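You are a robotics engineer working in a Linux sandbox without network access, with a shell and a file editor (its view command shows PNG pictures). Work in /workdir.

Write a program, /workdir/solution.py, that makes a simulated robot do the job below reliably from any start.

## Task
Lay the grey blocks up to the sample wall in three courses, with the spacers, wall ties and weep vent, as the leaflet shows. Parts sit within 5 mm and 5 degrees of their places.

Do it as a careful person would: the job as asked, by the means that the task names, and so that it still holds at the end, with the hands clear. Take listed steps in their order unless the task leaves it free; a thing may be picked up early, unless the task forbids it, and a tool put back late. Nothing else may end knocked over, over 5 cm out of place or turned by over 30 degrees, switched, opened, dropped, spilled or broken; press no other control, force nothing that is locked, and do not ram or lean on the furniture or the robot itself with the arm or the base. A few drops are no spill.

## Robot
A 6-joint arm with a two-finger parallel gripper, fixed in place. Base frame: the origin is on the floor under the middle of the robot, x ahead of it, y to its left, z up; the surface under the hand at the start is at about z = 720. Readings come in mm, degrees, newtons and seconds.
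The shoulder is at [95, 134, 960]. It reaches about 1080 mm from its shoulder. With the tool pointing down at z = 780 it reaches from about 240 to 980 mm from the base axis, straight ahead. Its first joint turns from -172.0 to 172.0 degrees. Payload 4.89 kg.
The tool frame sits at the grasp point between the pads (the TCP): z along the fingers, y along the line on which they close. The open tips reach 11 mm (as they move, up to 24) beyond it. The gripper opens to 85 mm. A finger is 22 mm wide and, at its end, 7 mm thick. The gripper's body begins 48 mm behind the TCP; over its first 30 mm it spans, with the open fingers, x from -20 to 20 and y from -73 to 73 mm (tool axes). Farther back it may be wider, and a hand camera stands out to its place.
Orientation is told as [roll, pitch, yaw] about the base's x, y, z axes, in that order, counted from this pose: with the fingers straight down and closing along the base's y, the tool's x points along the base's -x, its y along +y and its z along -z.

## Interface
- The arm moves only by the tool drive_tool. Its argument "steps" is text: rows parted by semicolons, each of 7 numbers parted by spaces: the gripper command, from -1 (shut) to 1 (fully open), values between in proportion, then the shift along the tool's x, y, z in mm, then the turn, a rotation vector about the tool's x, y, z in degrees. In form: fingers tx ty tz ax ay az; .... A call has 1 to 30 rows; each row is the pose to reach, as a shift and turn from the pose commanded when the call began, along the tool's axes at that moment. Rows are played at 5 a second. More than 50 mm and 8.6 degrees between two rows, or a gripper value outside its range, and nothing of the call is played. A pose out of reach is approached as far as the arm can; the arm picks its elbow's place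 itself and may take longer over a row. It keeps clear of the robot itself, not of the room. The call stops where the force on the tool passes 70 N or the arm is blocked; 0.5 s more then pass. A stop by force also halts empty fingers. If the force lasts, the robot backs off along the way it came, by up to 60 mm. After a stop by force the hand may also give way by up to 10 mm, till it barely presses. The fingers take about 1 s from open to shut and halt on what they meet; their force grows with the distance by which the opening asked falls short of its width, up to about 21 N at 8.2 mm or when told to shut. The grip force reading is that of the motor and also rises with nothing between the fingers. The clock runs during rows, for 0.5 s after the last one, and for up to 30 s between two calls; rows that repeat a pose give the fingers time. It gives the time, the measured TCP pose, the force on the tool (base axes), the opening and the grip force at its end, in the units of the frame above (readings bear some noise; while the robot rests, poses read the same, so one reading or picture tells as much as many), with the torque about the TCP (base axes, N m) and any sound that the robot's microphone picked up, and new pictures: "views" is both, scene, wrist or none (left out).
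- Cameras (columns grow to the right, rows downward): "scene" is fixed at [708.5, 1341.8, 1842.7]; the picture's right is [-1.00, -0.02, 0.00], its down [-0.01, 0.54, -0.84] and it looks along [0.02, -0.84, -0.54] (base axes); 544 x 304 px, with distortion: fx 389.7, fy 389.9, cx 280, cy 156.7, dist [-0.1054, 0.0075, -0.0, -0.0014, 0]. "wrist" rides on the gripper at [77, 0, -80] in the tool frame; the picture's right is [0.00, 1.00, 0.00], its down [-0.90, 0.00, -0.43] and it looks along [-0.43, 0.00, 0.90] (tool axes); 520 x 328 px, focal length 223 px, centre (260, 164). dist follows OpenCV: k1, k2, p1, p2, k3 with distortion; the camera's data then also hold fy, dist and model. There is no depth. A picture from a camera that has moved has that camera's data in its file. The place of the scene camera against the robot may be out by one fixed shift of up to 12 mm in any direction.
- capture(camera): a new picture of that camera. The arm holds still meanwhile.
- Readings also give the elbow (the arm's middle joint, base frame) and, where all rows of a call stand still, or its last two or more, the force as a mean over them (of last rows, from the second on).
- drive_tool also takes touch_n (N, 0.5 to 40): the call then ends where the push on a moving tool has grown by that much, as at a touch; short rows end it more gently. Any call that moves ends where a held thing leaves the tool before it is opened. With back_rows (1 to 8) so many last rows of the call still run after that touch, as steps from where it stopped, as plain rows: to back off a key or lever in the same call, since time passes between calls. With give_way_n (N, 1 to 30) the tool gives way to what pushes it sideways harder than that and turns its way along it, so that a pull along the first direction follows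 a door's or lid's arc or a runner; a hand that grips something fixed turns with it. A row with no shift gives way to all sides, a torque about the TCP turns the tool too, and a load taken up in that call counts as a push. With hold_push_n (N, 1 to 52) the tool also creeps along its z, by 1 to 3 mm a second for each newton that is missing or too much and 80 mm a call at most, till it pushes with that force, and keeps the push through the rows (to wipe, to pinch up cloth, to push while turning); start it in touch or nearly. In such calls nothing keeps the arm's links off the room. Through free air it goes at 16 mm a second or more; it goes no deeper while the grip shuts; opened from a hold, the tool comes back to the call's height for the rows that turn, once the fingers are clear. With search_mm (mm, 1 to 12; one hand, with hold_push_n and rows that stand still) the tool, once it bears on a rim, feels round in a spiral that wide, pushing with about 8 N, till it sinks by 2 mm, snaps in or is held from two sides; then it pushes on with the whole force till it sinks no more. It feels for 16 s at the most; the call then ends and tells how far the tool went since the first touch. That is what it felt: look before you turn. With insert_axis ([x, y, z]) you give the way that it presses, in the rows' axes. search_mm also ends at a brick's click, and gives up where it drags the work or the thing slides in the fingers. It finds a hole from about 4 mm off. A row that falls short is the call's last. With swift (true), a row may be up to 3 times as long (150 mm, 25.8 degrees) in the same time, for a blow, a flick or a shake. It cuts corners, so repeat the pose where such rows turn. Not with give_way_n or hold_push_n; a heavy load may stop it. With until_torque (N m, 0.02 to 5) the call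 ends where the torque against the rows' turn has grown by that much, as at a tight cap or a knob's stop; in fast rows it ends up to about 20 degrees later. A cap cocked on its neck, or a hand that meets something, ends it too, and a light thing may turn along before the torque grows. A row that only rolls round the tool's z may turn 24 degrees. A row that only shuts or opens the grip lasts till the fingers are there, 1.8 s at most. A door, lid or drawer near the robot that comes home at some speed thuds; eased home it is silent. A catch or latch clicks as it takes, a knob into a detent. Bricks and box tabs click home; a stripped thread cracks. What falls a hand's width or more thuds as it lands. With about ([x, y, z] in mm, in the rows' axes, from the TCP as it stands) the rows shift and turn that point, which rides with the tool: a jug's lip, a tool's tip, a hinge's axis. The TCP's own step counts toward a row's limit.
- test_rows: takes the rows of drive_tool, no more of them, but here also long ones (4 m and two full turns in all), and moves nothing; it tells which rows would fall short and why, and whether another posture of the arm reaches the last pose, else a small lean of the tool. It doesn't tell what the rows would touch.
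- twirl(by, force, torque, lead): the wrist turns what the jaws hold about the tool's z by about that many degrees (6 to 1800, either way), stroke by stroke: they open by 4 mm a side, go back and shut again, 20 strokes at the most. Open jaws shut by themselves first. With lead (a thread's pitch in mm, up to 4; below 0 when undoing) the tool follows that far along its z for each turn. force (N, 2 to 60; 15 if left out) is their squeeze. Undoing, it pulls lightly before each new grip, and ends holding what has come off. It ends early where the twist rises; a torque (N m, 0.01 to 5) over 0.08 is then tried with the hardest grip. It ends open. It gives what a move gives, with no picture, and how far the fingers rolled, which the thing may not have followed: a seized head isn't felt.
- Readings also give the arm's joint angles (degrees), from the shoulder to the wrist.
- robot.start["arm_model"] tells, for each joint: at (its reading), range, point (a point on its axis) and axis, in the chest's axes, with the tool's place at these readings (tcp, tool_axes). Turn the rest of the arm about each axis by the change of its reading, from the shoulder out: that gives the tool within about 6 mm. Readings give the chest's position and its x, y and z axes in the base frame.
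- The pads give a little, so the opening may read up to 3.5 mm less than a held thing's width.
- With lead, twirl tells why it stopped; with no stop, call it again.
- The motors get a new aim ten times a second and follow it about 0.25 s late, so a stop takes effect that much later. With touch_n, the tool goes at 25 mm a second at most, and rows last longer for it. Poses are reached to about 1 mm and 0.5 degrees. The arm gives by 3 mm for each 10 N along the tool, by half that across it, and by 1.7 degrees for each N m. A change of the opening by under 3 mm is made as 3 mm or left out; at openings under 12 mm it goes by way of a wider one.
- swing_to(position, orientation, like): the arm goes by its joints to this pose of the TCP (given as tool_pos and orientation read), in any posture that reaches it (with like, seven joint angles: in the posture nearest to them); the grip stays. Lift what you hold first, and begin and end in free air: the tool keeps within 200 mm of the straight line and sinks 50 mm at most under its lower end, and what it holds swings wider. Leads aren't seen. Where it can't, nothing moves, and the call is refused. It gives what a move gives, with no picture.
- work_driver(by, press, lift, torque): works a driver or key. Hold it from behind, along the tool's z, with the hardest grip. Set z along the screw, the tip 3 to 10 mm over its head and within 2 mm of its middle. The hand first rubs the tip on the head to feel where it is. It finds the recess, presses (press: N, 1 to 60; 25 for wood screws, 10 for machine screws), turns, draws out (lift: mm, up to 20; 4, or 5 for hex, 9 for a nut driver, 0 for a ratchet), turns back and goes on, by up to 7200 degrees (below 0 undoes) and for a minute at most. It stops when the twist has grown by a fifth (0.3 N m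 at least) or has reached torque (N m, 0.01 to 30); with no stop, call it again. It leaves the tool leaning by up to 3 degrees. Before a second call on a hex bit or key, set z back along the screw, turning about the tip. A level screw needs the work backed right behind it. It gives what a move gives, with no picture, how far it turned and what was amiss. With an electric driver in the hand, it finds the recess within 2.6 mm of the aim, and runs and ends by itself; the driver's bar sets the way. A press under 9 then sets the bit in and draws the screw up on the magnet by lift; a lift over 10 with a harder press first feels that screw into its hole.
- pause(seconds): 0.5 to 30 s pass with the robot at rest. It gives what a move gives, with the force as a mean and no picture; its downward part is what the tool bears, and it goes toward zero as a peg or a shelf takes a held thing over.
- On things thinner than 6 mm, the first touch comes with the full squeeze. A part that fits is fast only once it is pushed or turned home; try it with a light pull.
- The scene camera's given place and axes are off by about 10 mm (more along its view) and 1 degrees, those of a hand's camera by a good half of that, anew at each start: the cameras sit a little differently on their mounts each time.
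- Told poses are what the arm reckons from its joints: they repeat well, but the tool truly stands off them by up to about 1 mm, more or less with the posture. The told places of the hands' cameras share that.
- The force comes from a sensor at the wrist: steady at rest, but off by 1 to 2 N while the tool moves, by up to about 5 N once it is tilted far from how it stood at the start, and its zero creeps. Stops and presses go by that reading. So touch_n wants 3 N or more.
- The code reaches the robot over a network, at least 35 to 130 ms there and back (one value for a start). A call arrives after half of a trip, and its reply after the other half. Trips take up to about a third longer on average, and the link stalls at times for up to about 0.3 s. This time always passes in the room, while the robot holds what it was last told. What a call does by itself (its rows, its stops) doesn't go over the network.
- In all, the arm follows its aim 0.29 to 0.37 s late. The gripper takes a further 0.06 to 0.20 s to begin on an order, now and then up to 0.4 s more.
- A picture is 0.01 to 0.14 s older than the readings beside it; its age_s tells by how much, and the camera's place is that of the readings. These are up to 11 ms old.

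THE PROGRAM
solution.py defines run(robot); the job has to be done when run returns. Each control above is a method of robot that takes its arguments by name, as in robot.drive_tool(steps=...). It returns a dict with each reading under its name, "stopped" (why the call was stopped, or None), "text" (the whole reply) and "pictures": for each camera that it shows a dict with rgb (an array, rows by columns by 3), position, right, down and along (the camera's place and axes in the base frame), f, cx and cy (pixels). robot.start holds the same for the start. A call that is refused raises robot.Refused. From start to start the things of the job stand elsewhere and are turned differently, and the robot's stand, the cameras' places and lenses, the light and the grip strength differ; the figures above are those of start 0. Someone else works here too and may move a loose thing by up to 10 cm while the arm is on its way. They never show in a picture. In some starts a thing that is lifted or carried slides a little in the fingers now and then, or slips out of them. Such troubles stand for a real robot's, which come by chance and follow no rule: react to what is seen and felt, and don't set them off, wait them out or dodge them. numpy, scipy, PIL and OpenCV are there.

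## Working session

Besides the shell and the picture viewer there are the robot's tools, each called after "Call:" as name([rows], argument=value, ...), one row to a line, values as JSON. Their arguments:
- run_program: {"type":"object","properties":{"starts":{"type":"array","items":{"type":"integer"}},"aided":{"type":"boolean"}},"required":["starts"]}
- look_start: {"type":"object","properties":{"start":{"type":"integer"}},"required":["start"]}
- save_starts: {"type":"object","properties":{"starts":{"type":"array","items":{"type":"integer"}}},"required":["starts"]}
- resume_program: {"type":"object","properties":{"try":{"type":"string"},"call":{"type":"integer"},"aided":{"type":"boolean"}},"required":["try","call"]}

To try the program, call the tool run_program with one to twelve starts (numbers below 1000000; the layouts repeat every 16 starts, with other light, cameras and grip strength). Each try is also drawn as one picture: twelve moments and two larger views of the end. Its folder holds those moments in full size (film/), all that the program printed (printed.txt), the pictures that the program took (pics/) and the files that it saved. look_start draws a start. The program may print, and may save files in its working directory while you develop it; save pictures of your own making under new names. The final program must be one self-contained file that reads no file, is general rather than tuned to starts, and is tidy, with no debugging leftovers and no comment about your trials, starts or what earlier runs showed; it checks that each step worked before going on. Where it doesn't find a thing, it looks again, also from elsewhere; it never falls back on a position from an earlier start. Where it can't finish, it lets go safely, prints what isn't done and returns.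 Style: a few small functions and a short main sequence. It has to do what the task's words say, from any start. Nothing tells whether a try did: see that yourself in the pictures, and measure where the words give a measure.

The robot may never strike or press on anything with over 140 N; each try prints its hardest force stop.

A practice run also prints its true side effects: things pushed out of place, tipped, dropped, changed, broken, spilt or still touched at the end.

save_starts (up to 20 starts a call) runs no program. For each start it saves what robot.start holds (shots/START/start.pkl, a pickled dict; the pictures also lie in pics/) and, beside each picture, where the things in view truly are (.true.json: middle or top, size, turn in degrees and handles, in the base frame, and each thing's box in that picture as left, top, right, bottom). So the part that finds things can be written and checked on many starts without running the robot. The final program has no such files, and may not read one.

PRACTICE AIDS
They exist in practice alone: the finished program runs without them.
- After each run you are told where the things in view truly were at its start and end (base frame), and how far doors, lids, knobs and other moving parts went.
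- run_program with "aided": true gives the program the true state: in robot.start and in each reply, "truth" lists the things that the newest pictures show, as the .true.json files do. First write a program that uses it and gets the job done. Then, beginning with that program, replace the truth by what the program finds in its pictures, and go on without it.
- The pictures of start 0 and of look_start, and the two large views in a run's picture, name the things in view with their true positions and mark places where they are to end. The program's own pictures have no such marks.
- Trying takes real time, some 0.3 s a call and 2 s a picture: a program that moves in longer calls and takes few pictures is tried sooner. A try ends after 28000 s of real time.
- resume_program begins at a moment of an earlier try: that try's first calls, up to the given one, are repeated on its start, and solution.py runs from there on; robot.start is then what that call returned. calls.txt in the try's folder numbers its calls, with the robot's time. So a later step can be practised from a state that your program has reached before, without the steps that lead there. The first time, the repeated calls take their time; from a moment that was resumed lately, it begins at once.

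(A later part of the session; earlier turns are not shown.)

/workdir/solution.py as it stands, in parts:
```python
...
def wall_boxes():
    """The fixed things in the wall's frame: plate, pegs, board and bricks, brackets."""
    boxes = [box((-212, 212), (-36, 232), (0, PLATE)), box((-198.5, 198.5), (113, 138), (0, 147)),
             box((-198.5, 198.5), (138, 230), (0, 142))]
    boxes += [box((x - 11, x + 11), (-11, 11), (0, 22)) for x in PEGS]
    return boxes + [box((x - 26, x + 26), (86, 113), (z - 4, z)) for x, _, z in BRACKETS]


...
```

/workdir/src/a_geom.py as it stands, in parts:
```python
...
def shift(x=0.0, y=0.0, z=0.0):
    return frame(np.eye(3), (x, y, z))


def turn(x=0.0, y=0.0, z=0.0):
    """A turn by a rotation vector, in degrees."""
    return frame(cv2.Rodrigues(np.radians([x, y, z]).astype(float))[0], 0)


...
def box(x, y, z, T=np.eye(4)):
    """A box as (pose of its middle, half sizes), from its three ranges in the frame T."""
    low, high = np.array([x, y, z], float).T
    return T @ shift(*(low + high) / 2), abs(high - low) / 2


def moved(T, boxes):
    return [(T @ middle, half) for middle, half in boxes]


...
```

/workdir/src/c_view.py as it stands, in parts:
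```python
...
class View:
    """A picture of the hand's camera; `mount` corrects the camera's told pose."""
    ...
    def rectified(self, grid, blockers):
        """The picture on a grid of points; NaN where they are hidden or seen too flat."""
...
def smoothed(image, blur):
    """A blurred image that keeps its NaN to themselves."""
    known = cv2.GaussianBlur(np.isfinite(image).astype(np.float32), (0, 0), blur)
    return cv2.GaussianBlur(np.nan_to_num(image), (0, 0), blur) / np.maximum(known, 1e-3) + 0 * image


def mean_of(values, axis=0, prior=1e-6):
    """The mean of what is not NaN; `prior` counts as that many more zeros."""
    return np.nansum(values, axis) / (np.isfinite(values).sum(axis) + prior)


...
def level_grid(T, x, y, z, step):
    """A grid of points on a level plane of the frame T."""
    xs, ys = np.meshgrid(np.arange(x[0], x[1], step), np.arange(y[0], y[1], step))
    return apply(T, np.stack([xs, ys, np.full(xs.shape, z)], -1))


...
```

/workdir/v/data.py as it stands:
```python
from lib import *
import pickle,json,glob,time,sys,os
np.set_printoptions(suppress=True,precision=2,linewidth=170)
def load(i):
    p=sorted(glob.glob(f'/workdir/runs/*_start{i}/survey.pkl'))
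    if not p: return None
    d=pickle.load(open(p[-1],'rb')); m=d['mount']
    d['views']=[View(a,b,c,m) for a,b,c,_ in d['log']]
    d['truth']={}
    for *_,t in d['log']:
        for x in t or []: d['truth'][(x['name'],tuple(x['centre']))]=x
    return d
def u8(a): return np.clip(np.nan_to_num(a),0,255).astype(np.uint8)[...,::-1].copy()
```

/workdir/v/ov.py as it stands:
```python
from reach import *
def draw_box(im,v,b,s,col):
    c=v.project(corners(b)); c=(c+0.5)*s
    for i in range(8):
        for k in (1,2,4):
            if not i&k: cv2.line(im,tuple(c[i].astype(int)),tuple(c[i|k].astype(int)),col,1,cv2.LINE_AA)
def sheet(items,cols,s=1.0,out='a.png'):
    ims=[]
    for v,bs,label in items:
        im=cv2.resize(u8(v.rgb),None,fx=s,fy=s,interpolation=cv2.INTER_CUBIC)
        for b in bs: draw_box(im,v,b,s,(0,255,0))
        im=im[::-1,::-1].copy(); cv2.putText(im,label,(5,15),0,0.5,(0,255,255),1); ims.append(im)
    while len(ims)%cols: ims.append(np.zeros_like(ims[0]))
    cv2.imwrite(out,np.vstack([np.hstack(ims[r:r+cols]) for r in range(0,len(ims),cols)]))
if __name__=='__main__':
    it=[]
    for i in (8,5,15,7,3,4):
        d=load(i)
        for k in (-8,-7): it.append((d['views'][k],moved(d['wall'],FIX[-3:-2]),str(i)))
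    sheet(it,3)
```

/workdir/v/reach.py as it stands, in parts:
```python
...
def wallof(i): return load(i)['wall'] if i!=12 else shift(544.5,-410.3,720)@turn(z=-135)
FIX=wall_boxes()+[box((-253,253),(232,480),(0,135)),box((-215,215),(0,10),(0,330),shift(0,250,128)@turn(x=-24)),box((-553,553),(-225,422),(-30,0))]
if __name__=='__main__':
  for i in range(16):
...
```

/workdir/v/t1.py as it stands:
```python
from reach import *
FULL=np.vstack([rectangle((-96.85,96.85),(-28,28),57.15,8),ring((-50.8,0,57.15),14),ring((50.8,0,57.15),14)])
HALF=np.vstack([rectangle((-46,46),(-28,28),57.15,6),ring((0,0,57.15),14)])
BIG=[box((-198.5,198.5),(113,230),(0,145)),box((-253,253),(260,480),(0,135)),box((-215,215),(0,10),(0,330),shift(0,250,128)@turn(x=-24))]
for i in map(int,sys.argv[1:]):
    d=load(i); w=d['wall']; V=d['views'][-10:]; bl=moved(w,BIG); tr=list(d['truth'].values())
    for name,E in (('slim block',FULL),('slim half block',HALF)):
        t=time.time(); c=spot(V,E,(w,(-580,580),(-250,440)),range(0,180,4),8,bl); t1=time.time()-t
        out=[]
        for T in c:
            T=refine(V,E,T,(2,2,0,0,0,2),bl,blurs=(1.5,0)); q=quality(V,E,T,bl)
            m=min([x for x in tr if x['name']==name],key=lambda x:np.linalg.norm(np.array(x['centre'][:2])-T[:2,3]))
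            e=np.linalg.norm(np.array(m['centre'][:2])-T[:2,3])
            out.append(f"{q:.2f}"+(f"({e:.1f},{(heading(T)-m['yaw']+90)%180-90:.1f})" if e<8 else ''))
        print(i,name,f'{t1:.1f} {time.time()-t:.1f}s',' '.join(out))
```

```bash
cd /workdir/v; python3 - <<'EOF'
s=open('reach.py').read()
s=s.replace("FIX=wall_boxes()","from lib_old import wall_boxes\nFIX=wall_boxes()")
open('reach.py','w').write(s)
EOF
python3 t1.py 0 1 2 3 4 5 6 7 8 9 10 11 13 14 15
```

```text
0 slim block 0.7 1.4s 0.73(1.7,0.0) 0.71(1.7,-0.1) 0.71(1.3,0.4) 0.72(1.5,-0.3) 0.71(1.7,-0.4) 0.35 0.44 0.33
0 slim half block 0.5 1.0s 0.70(2.4,0.2) 0.67(2.0,0.3) 0.64 0.62 0.60 0.60 0.59 0.57
1 slim block 0.5 1.3s 0.67(2.9,-0.1) 0.70(2.7,0.4) 0.66(2.9,0.1) 0.60(1.9,0.5) 0.66(2.7,-0.4) 0.33 0.27 0.27
1 slim half block 0.5 1.0s 0.61(1.7,-0.1) 0.62(2.1,-0.3) 0.62 0.56 0.57 0.51 0.61 0.47
2 slim block 0.5 1.3s 0.71(0.8,0.2) 0.73(1.3,0.3) 0.68(1.2,0.1) 0.72(1.4,-0.1) 0.72(1.3,0.2) 0.38 0.35 0.29
2 slim half block 0.5 1.0s 0.66(1.2,-0.5) 0.66(1.0,0.3) 0.65 0.64 0.62 0.58 0.60 0.59
3 slim block 0.5 1.3s 0.62(1.2,0.6) 0.68(1.2,0.3) 0.73(1.7,0.0) 0.72(1.2,0.2) 0.63(2.2,0.5) 0.47 0.41 0.26
3 slim half block 0.6 1.0s 0.74(1.2,0.3) 0.66(1.2,0.0) 0.63 0.65 0.51 0.57 0.58 0.50
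4 slim block 0.5 1.3s 0.71(1.0,0.4) 0.71(0.8,0.4) 0.66(0.7,-0.3) 0.67(0.6,0.4) 0.63(1.8,-0.0) 0.34 0.44 0.30
4 slim half block 0.5 0.9s 0.70(1.1,-0.1) 0.66(0.8,0.1) 0.62 0.60 0.57 0.61 0.59 0.60
5 slim block 0.4 1.3s 0.74(1.6,-0.0) 0.76(0.4,0.3) 0.70(2.0,-0.1) 0.69(0.9,0.5) 0.66(2.0,0.7) 0.48 0.42 0.33
5 slim half block 0.5 0.9s 0.74(0.5,-0.5) 0.77(1.1,0.2) 0.67 0.61 0.67 0.60 0.60 0.59
6 slim block 0.5 1.3s 0.78(0.7,-0.0) 0.77(1.1,-0.3) 0.73(1.3,0.3) 0.72(0.6,0.2) 0.65(0.7,-0.1) 0.34 0.43 0.32
6 slim half block 0.4 0.8s 0.71(1.8,0.1) 0.72(1.4,0.2) 0.69 0.68 0.64 0.68 0.66 0.55
7 slim block 0.5 1.3s 0.76(0.7,0.3) 0.74(0.4,-0.1) 0.73(1.4,0.2) 0.70(1.1,0.3) 0.72(1.1,-0.5) 0.39 0.52 0.38
7 slim half block 0.5 0.9s 0.77(1.1,-0.0) 0.76(1.1,0.1) 0.68 0.68 0.62 0.68 0.66 0.62
8 slim block 0.5 1.3s 0.73(1.5,0.2) 0.68(1.6,-0.1) 0.73(1.1,-0.1) 0.71(1.4,-0.1) 0.71(1.0,0.2) 0.30 0.35 0.32
8 slim half block 0.5 0.9s 0.65(2.5,-0.4) 0.66(1.3,-0.3) 0.64 0.61 0.64 0.60 0.63 0.60
9 slim block 0.5 1.3s 0.75(1.8,0.1) 0.66(1.3,-0.1) 0.68(1.5,0.5) 0.72(1.0,-0.4) 0.62(2.4,0.1) 0.37 0.37 0.26
9 slim half block 0.5 0.8s 0.71(1.2,-0.3) 0.71(0.8,0.7) 0.70 0.55 0.67 0.63 0.52 0.61
10 slim block 0.5 1.4s 0.79(0.9,-0.3) 0.65(0.9,-0.3) 0.70(1.0,0.1) 0.73(0.5,-0.6) 0.72(1.1,-0.2) 0.44 0.33 0.27
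10 slim half block 0.4 0.9s 0.70(0.8,0.1) 0.71(1.1,0.4) 0.69 0.67 0.64 0.65 0.56 0.57
11 slim block 0.5 1.2s 0.70(1.0,0.3) 0.70(0.3,-0.5) 0.68(0.5,-0.0) 0.68(0.4,0.3) 0.66(0.4,-0.4) 0.33 0.30 0.39
11 slim half block 0.5 0.9s 0.64(0.7,-0.3) 0.67(0.4,-0.2) 0.60 0.59 0.61 0.58 0.58 0.63
13 slim block 0.5 1.3s 0.77(1.4,-0.4) 0.74(1.4,-0.0) 0.72(1.8,0.2) 0.71(0.9,0.1) 0.65(1.6,0.0) 0.32 0.45 0.38
13 slim half block 0.5 0.9s 0.77(0.7,0.3) 0.74(0.3,-0.5) 0.70 0.66 0.64 0.65 0.58 0.63
14 slim block 0.4 1.3s 0.76(1.4,0.5) 0.77(0.8,-0.3) 0.73(1.5,0.2) 0.78(1.5,-0.4) 0.68(1.0,-0.1) 0.36 0.34 0.27
14 slim half block 0.5 0.8s 0.72(1.6,-0.6) 0.70(1.4,-0.0) 0.70 0.68 0.64 0.66 0.62 0.61
15 slim block 0.4 1.0s 0.71(1.4,-0.2) 0.71(0.6,-0.1) 0.67(1.9,-0.3) 0.71(1.2,0.5) 0.64(1.1,0.1) 0.46 0.26 0.33
15 slim half block 0.4 0.8s 0.68(0.8,-0.1) 0.70(0.9,-0.1) 0.62 0.57 0.62 0.63 0.61 0.57
```

```bash
cd /workdir/v; cat > t2.py <<'EOF'
from reach import *
BIG=[box((-198.5,198.5),(113,230),(0,145)),box((-253,253),(260,480),(0,135)),box((-215,215),(0,10),(0,330),shift(0,250,128)@turn(x=-24))]
def wire_field(rgb):
    """Thin lines that are brighter and bluer than both their sides."""
    shine=smoothed(np.log(rgb[...,2]+15),0.9)
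    dx,dy,dxx,dyy,dxy=(cv2.Sobel(shine,-1,a,b)/n for a,b,n in ((1,0,8),(0,1,8),(2,0,4),(0,2,4),(1,1,4)))
    field=np.dstack([dyy-dxx,-2*dxy]); size=np.linalg.norm(field,axis=2)+1e-6
    ridge=np.maximum(np.minimum(size,-dxx-dyy)-0.8*np.hypot(dx,dy),0)
    return field*(ridge/(ridge+0.04)/size)[...,None]
if __name__=='__main__':
  ims=[]
  for i in map(int,sys.argv[1:]):
    d=load(i); w=d['wall']; V=d['views'][-5:]+d['views'][-6:-5]; bl=moved(w,BIG)
    t=time.time(); vol=[]
    for z in range(2,52,5):
        g=level_grid(w,(100,590),(-240,440),z,2.0)
        vol.append(mean_of([wire_field(v.rectified(g,bl)) for v in V],prior=0.5))
    m=np.linalg.norm(vol,axis=-1); print(time.time()-t)
    h=np.uint8(m.argmax(0)*14); hsv=np.dstack([h,np.full_like(h,200),np.uint8(np.clip(m.max(0)*400,0,255))])
    im=cv2.cvtColor(hsv,cv2.COLOR_HSV2BGR)[::-1].copy(); im=cv2.resize(im,None,fx=1.5,fy=1.5); cv2.putText(im,str(i),(5,15),0,0.5,(255,255,255),1); ims.append(im)
  cv2.imwrite('a.png',np.vstack([np.hstack(ims[r:r+5]) for r in range(0,len(ims),5)]))
EOF
python3 t2.py 0 1 2 3 4 5 6 7 8 9 10 11 13 14 15
```

```text
0.8239412307739258
0.6105551719665527
0.623359203338623
0.7642347812652588
0.7476177215576172
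0.616072416305542
0.669391393661499
0.721491813659668
0.6215152740478516
0.6223320960998535
0.7238256931304932
0.6767885684967041
0.5940697193145752
0.7507660388946533
0.6909995079040527
```

View /workdir/v/a.png

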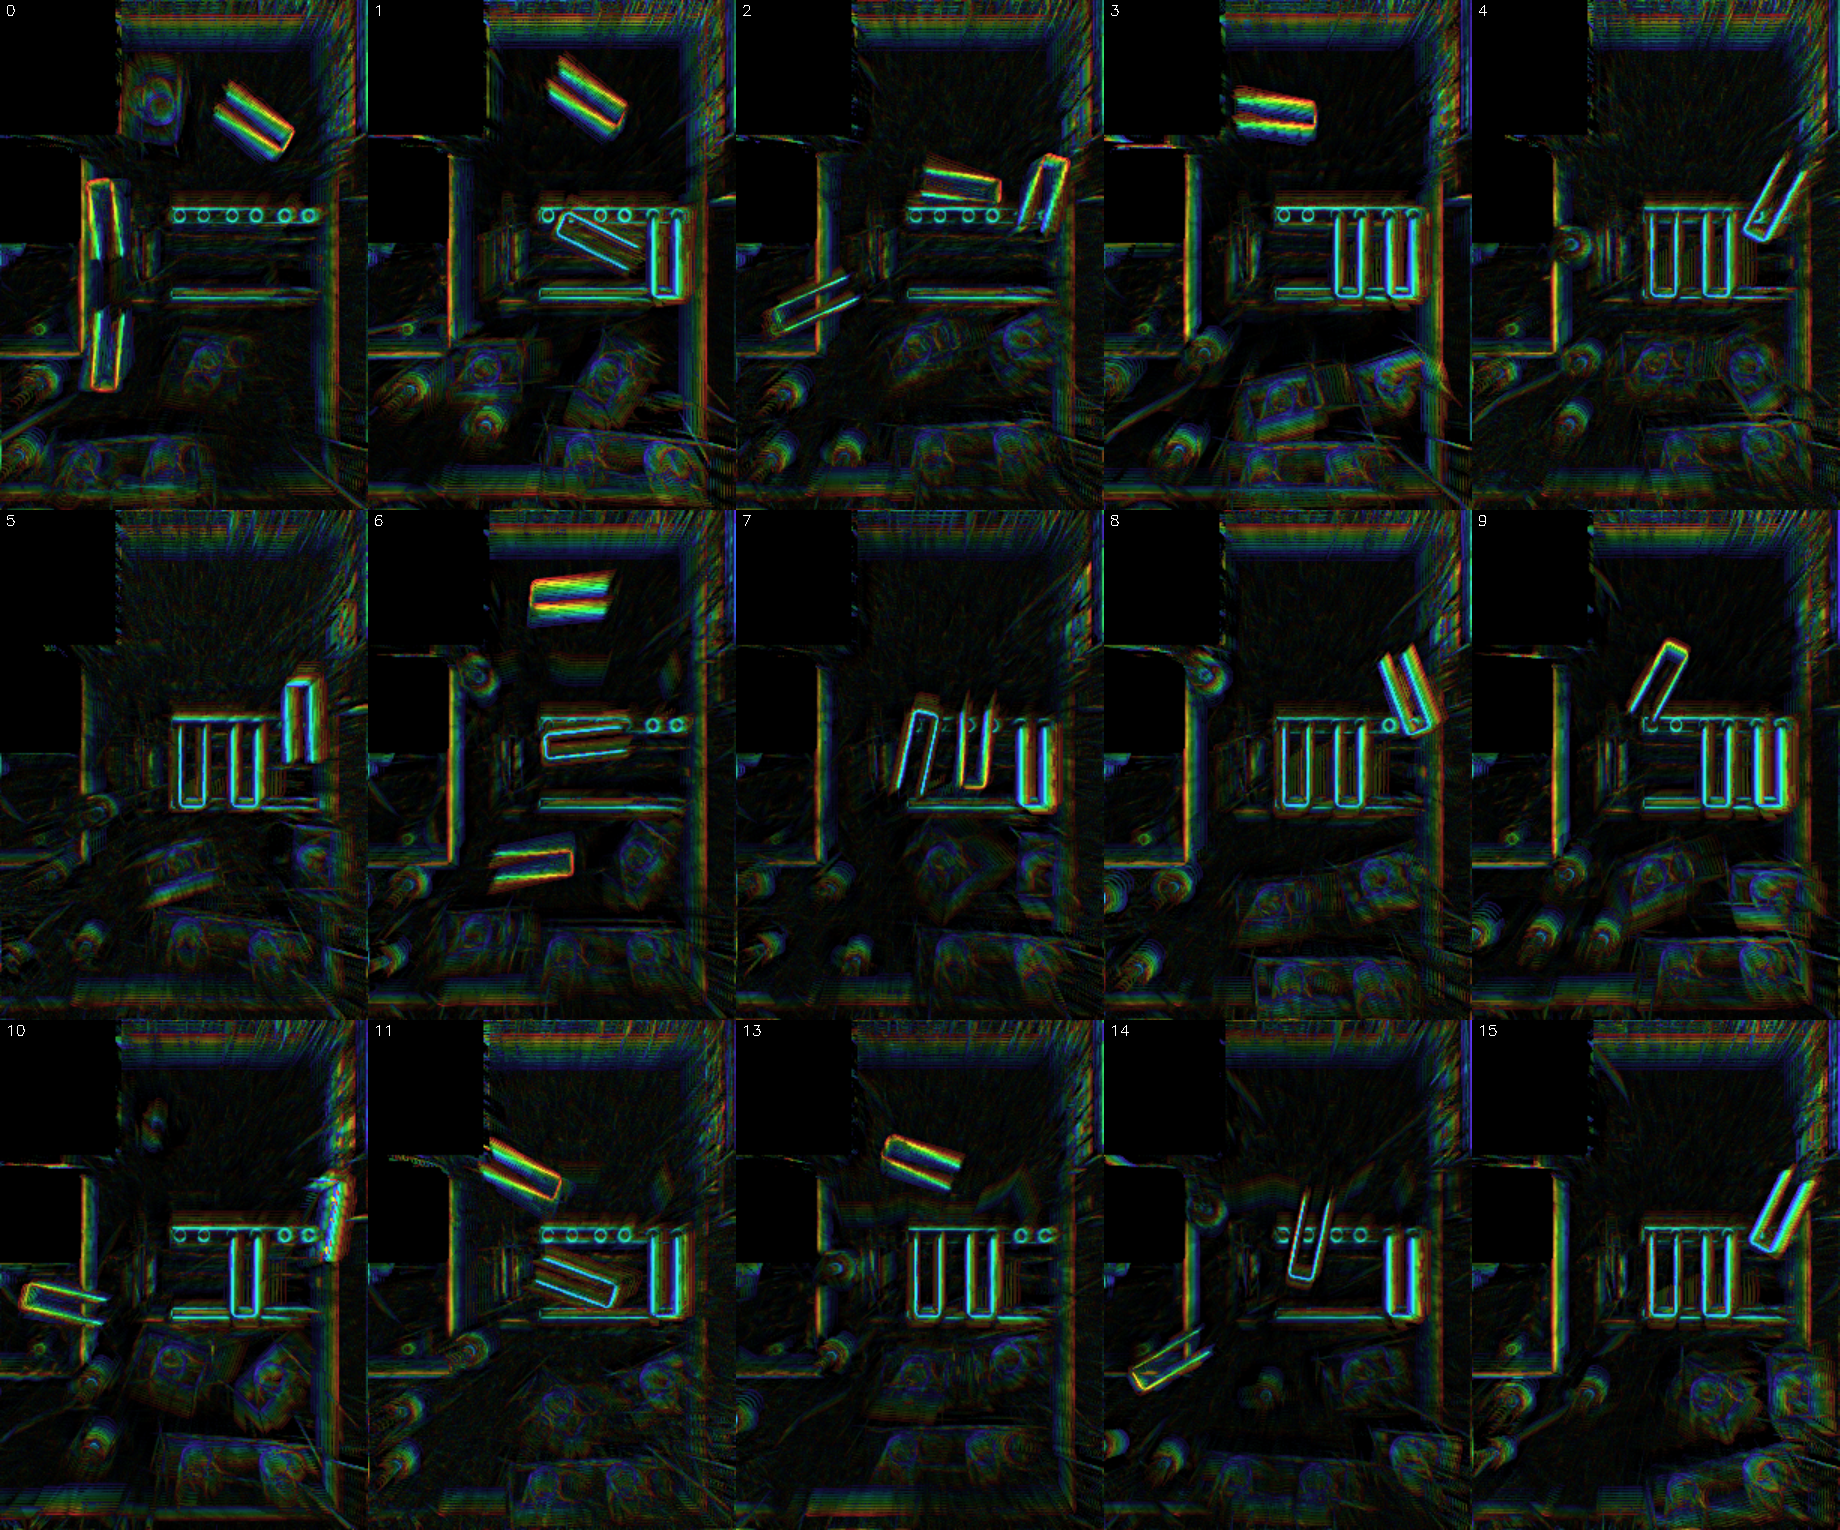

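```bash
cd /workdir/v; cat > t3.py <<'EOF'
from ov import *
d=load(0); w=d['wall']
def vw(p):
    j=json.load(open(p+'.json')); j['rgb']=cv2.imread(p+'.png')[...,::-1]
    for k,alts in dict(position=['position','pos'],right=['right'],down=['down'],along=['along','forward']).items(): j[k]=[j[a] for a in alts if a in j][0]
    return View(j,shift(z=-5000),0,d['mount'])
if __name__=='__main__':
    print(json.load(open('../runs/008_start0/pics/040_wrist.json')))
    B=[box((-253,253),(238,440),(112,132)),box((-238,238),(253,425),(0,112)),box((-215,215),(0,2),(0,330),shift(0,250,132)@turn(x=-24))]
    it=[(vw(f'../runs/008_start0/pics/{k}_wrist'),moved(w,B),k) for k in ('040','052','047')]+[(d['views'][k],moved(w,B),'') for k in (-1,-2,1)]
    sheet(it,2,1.8)
EOF
python3 t3.py
```

```text
{'position': [1027.4, -66.4, 928.3], 'right': [0.6088, -0.6154, 0.5006], 'down': [-0.7932, -0.4835, 0.3703], 'along': [0.0141, -0.6226, -0.7825], 'f': 222.7, 'cx': 260.0, 'cy': 164.0, 'age_s': 0.043}
```

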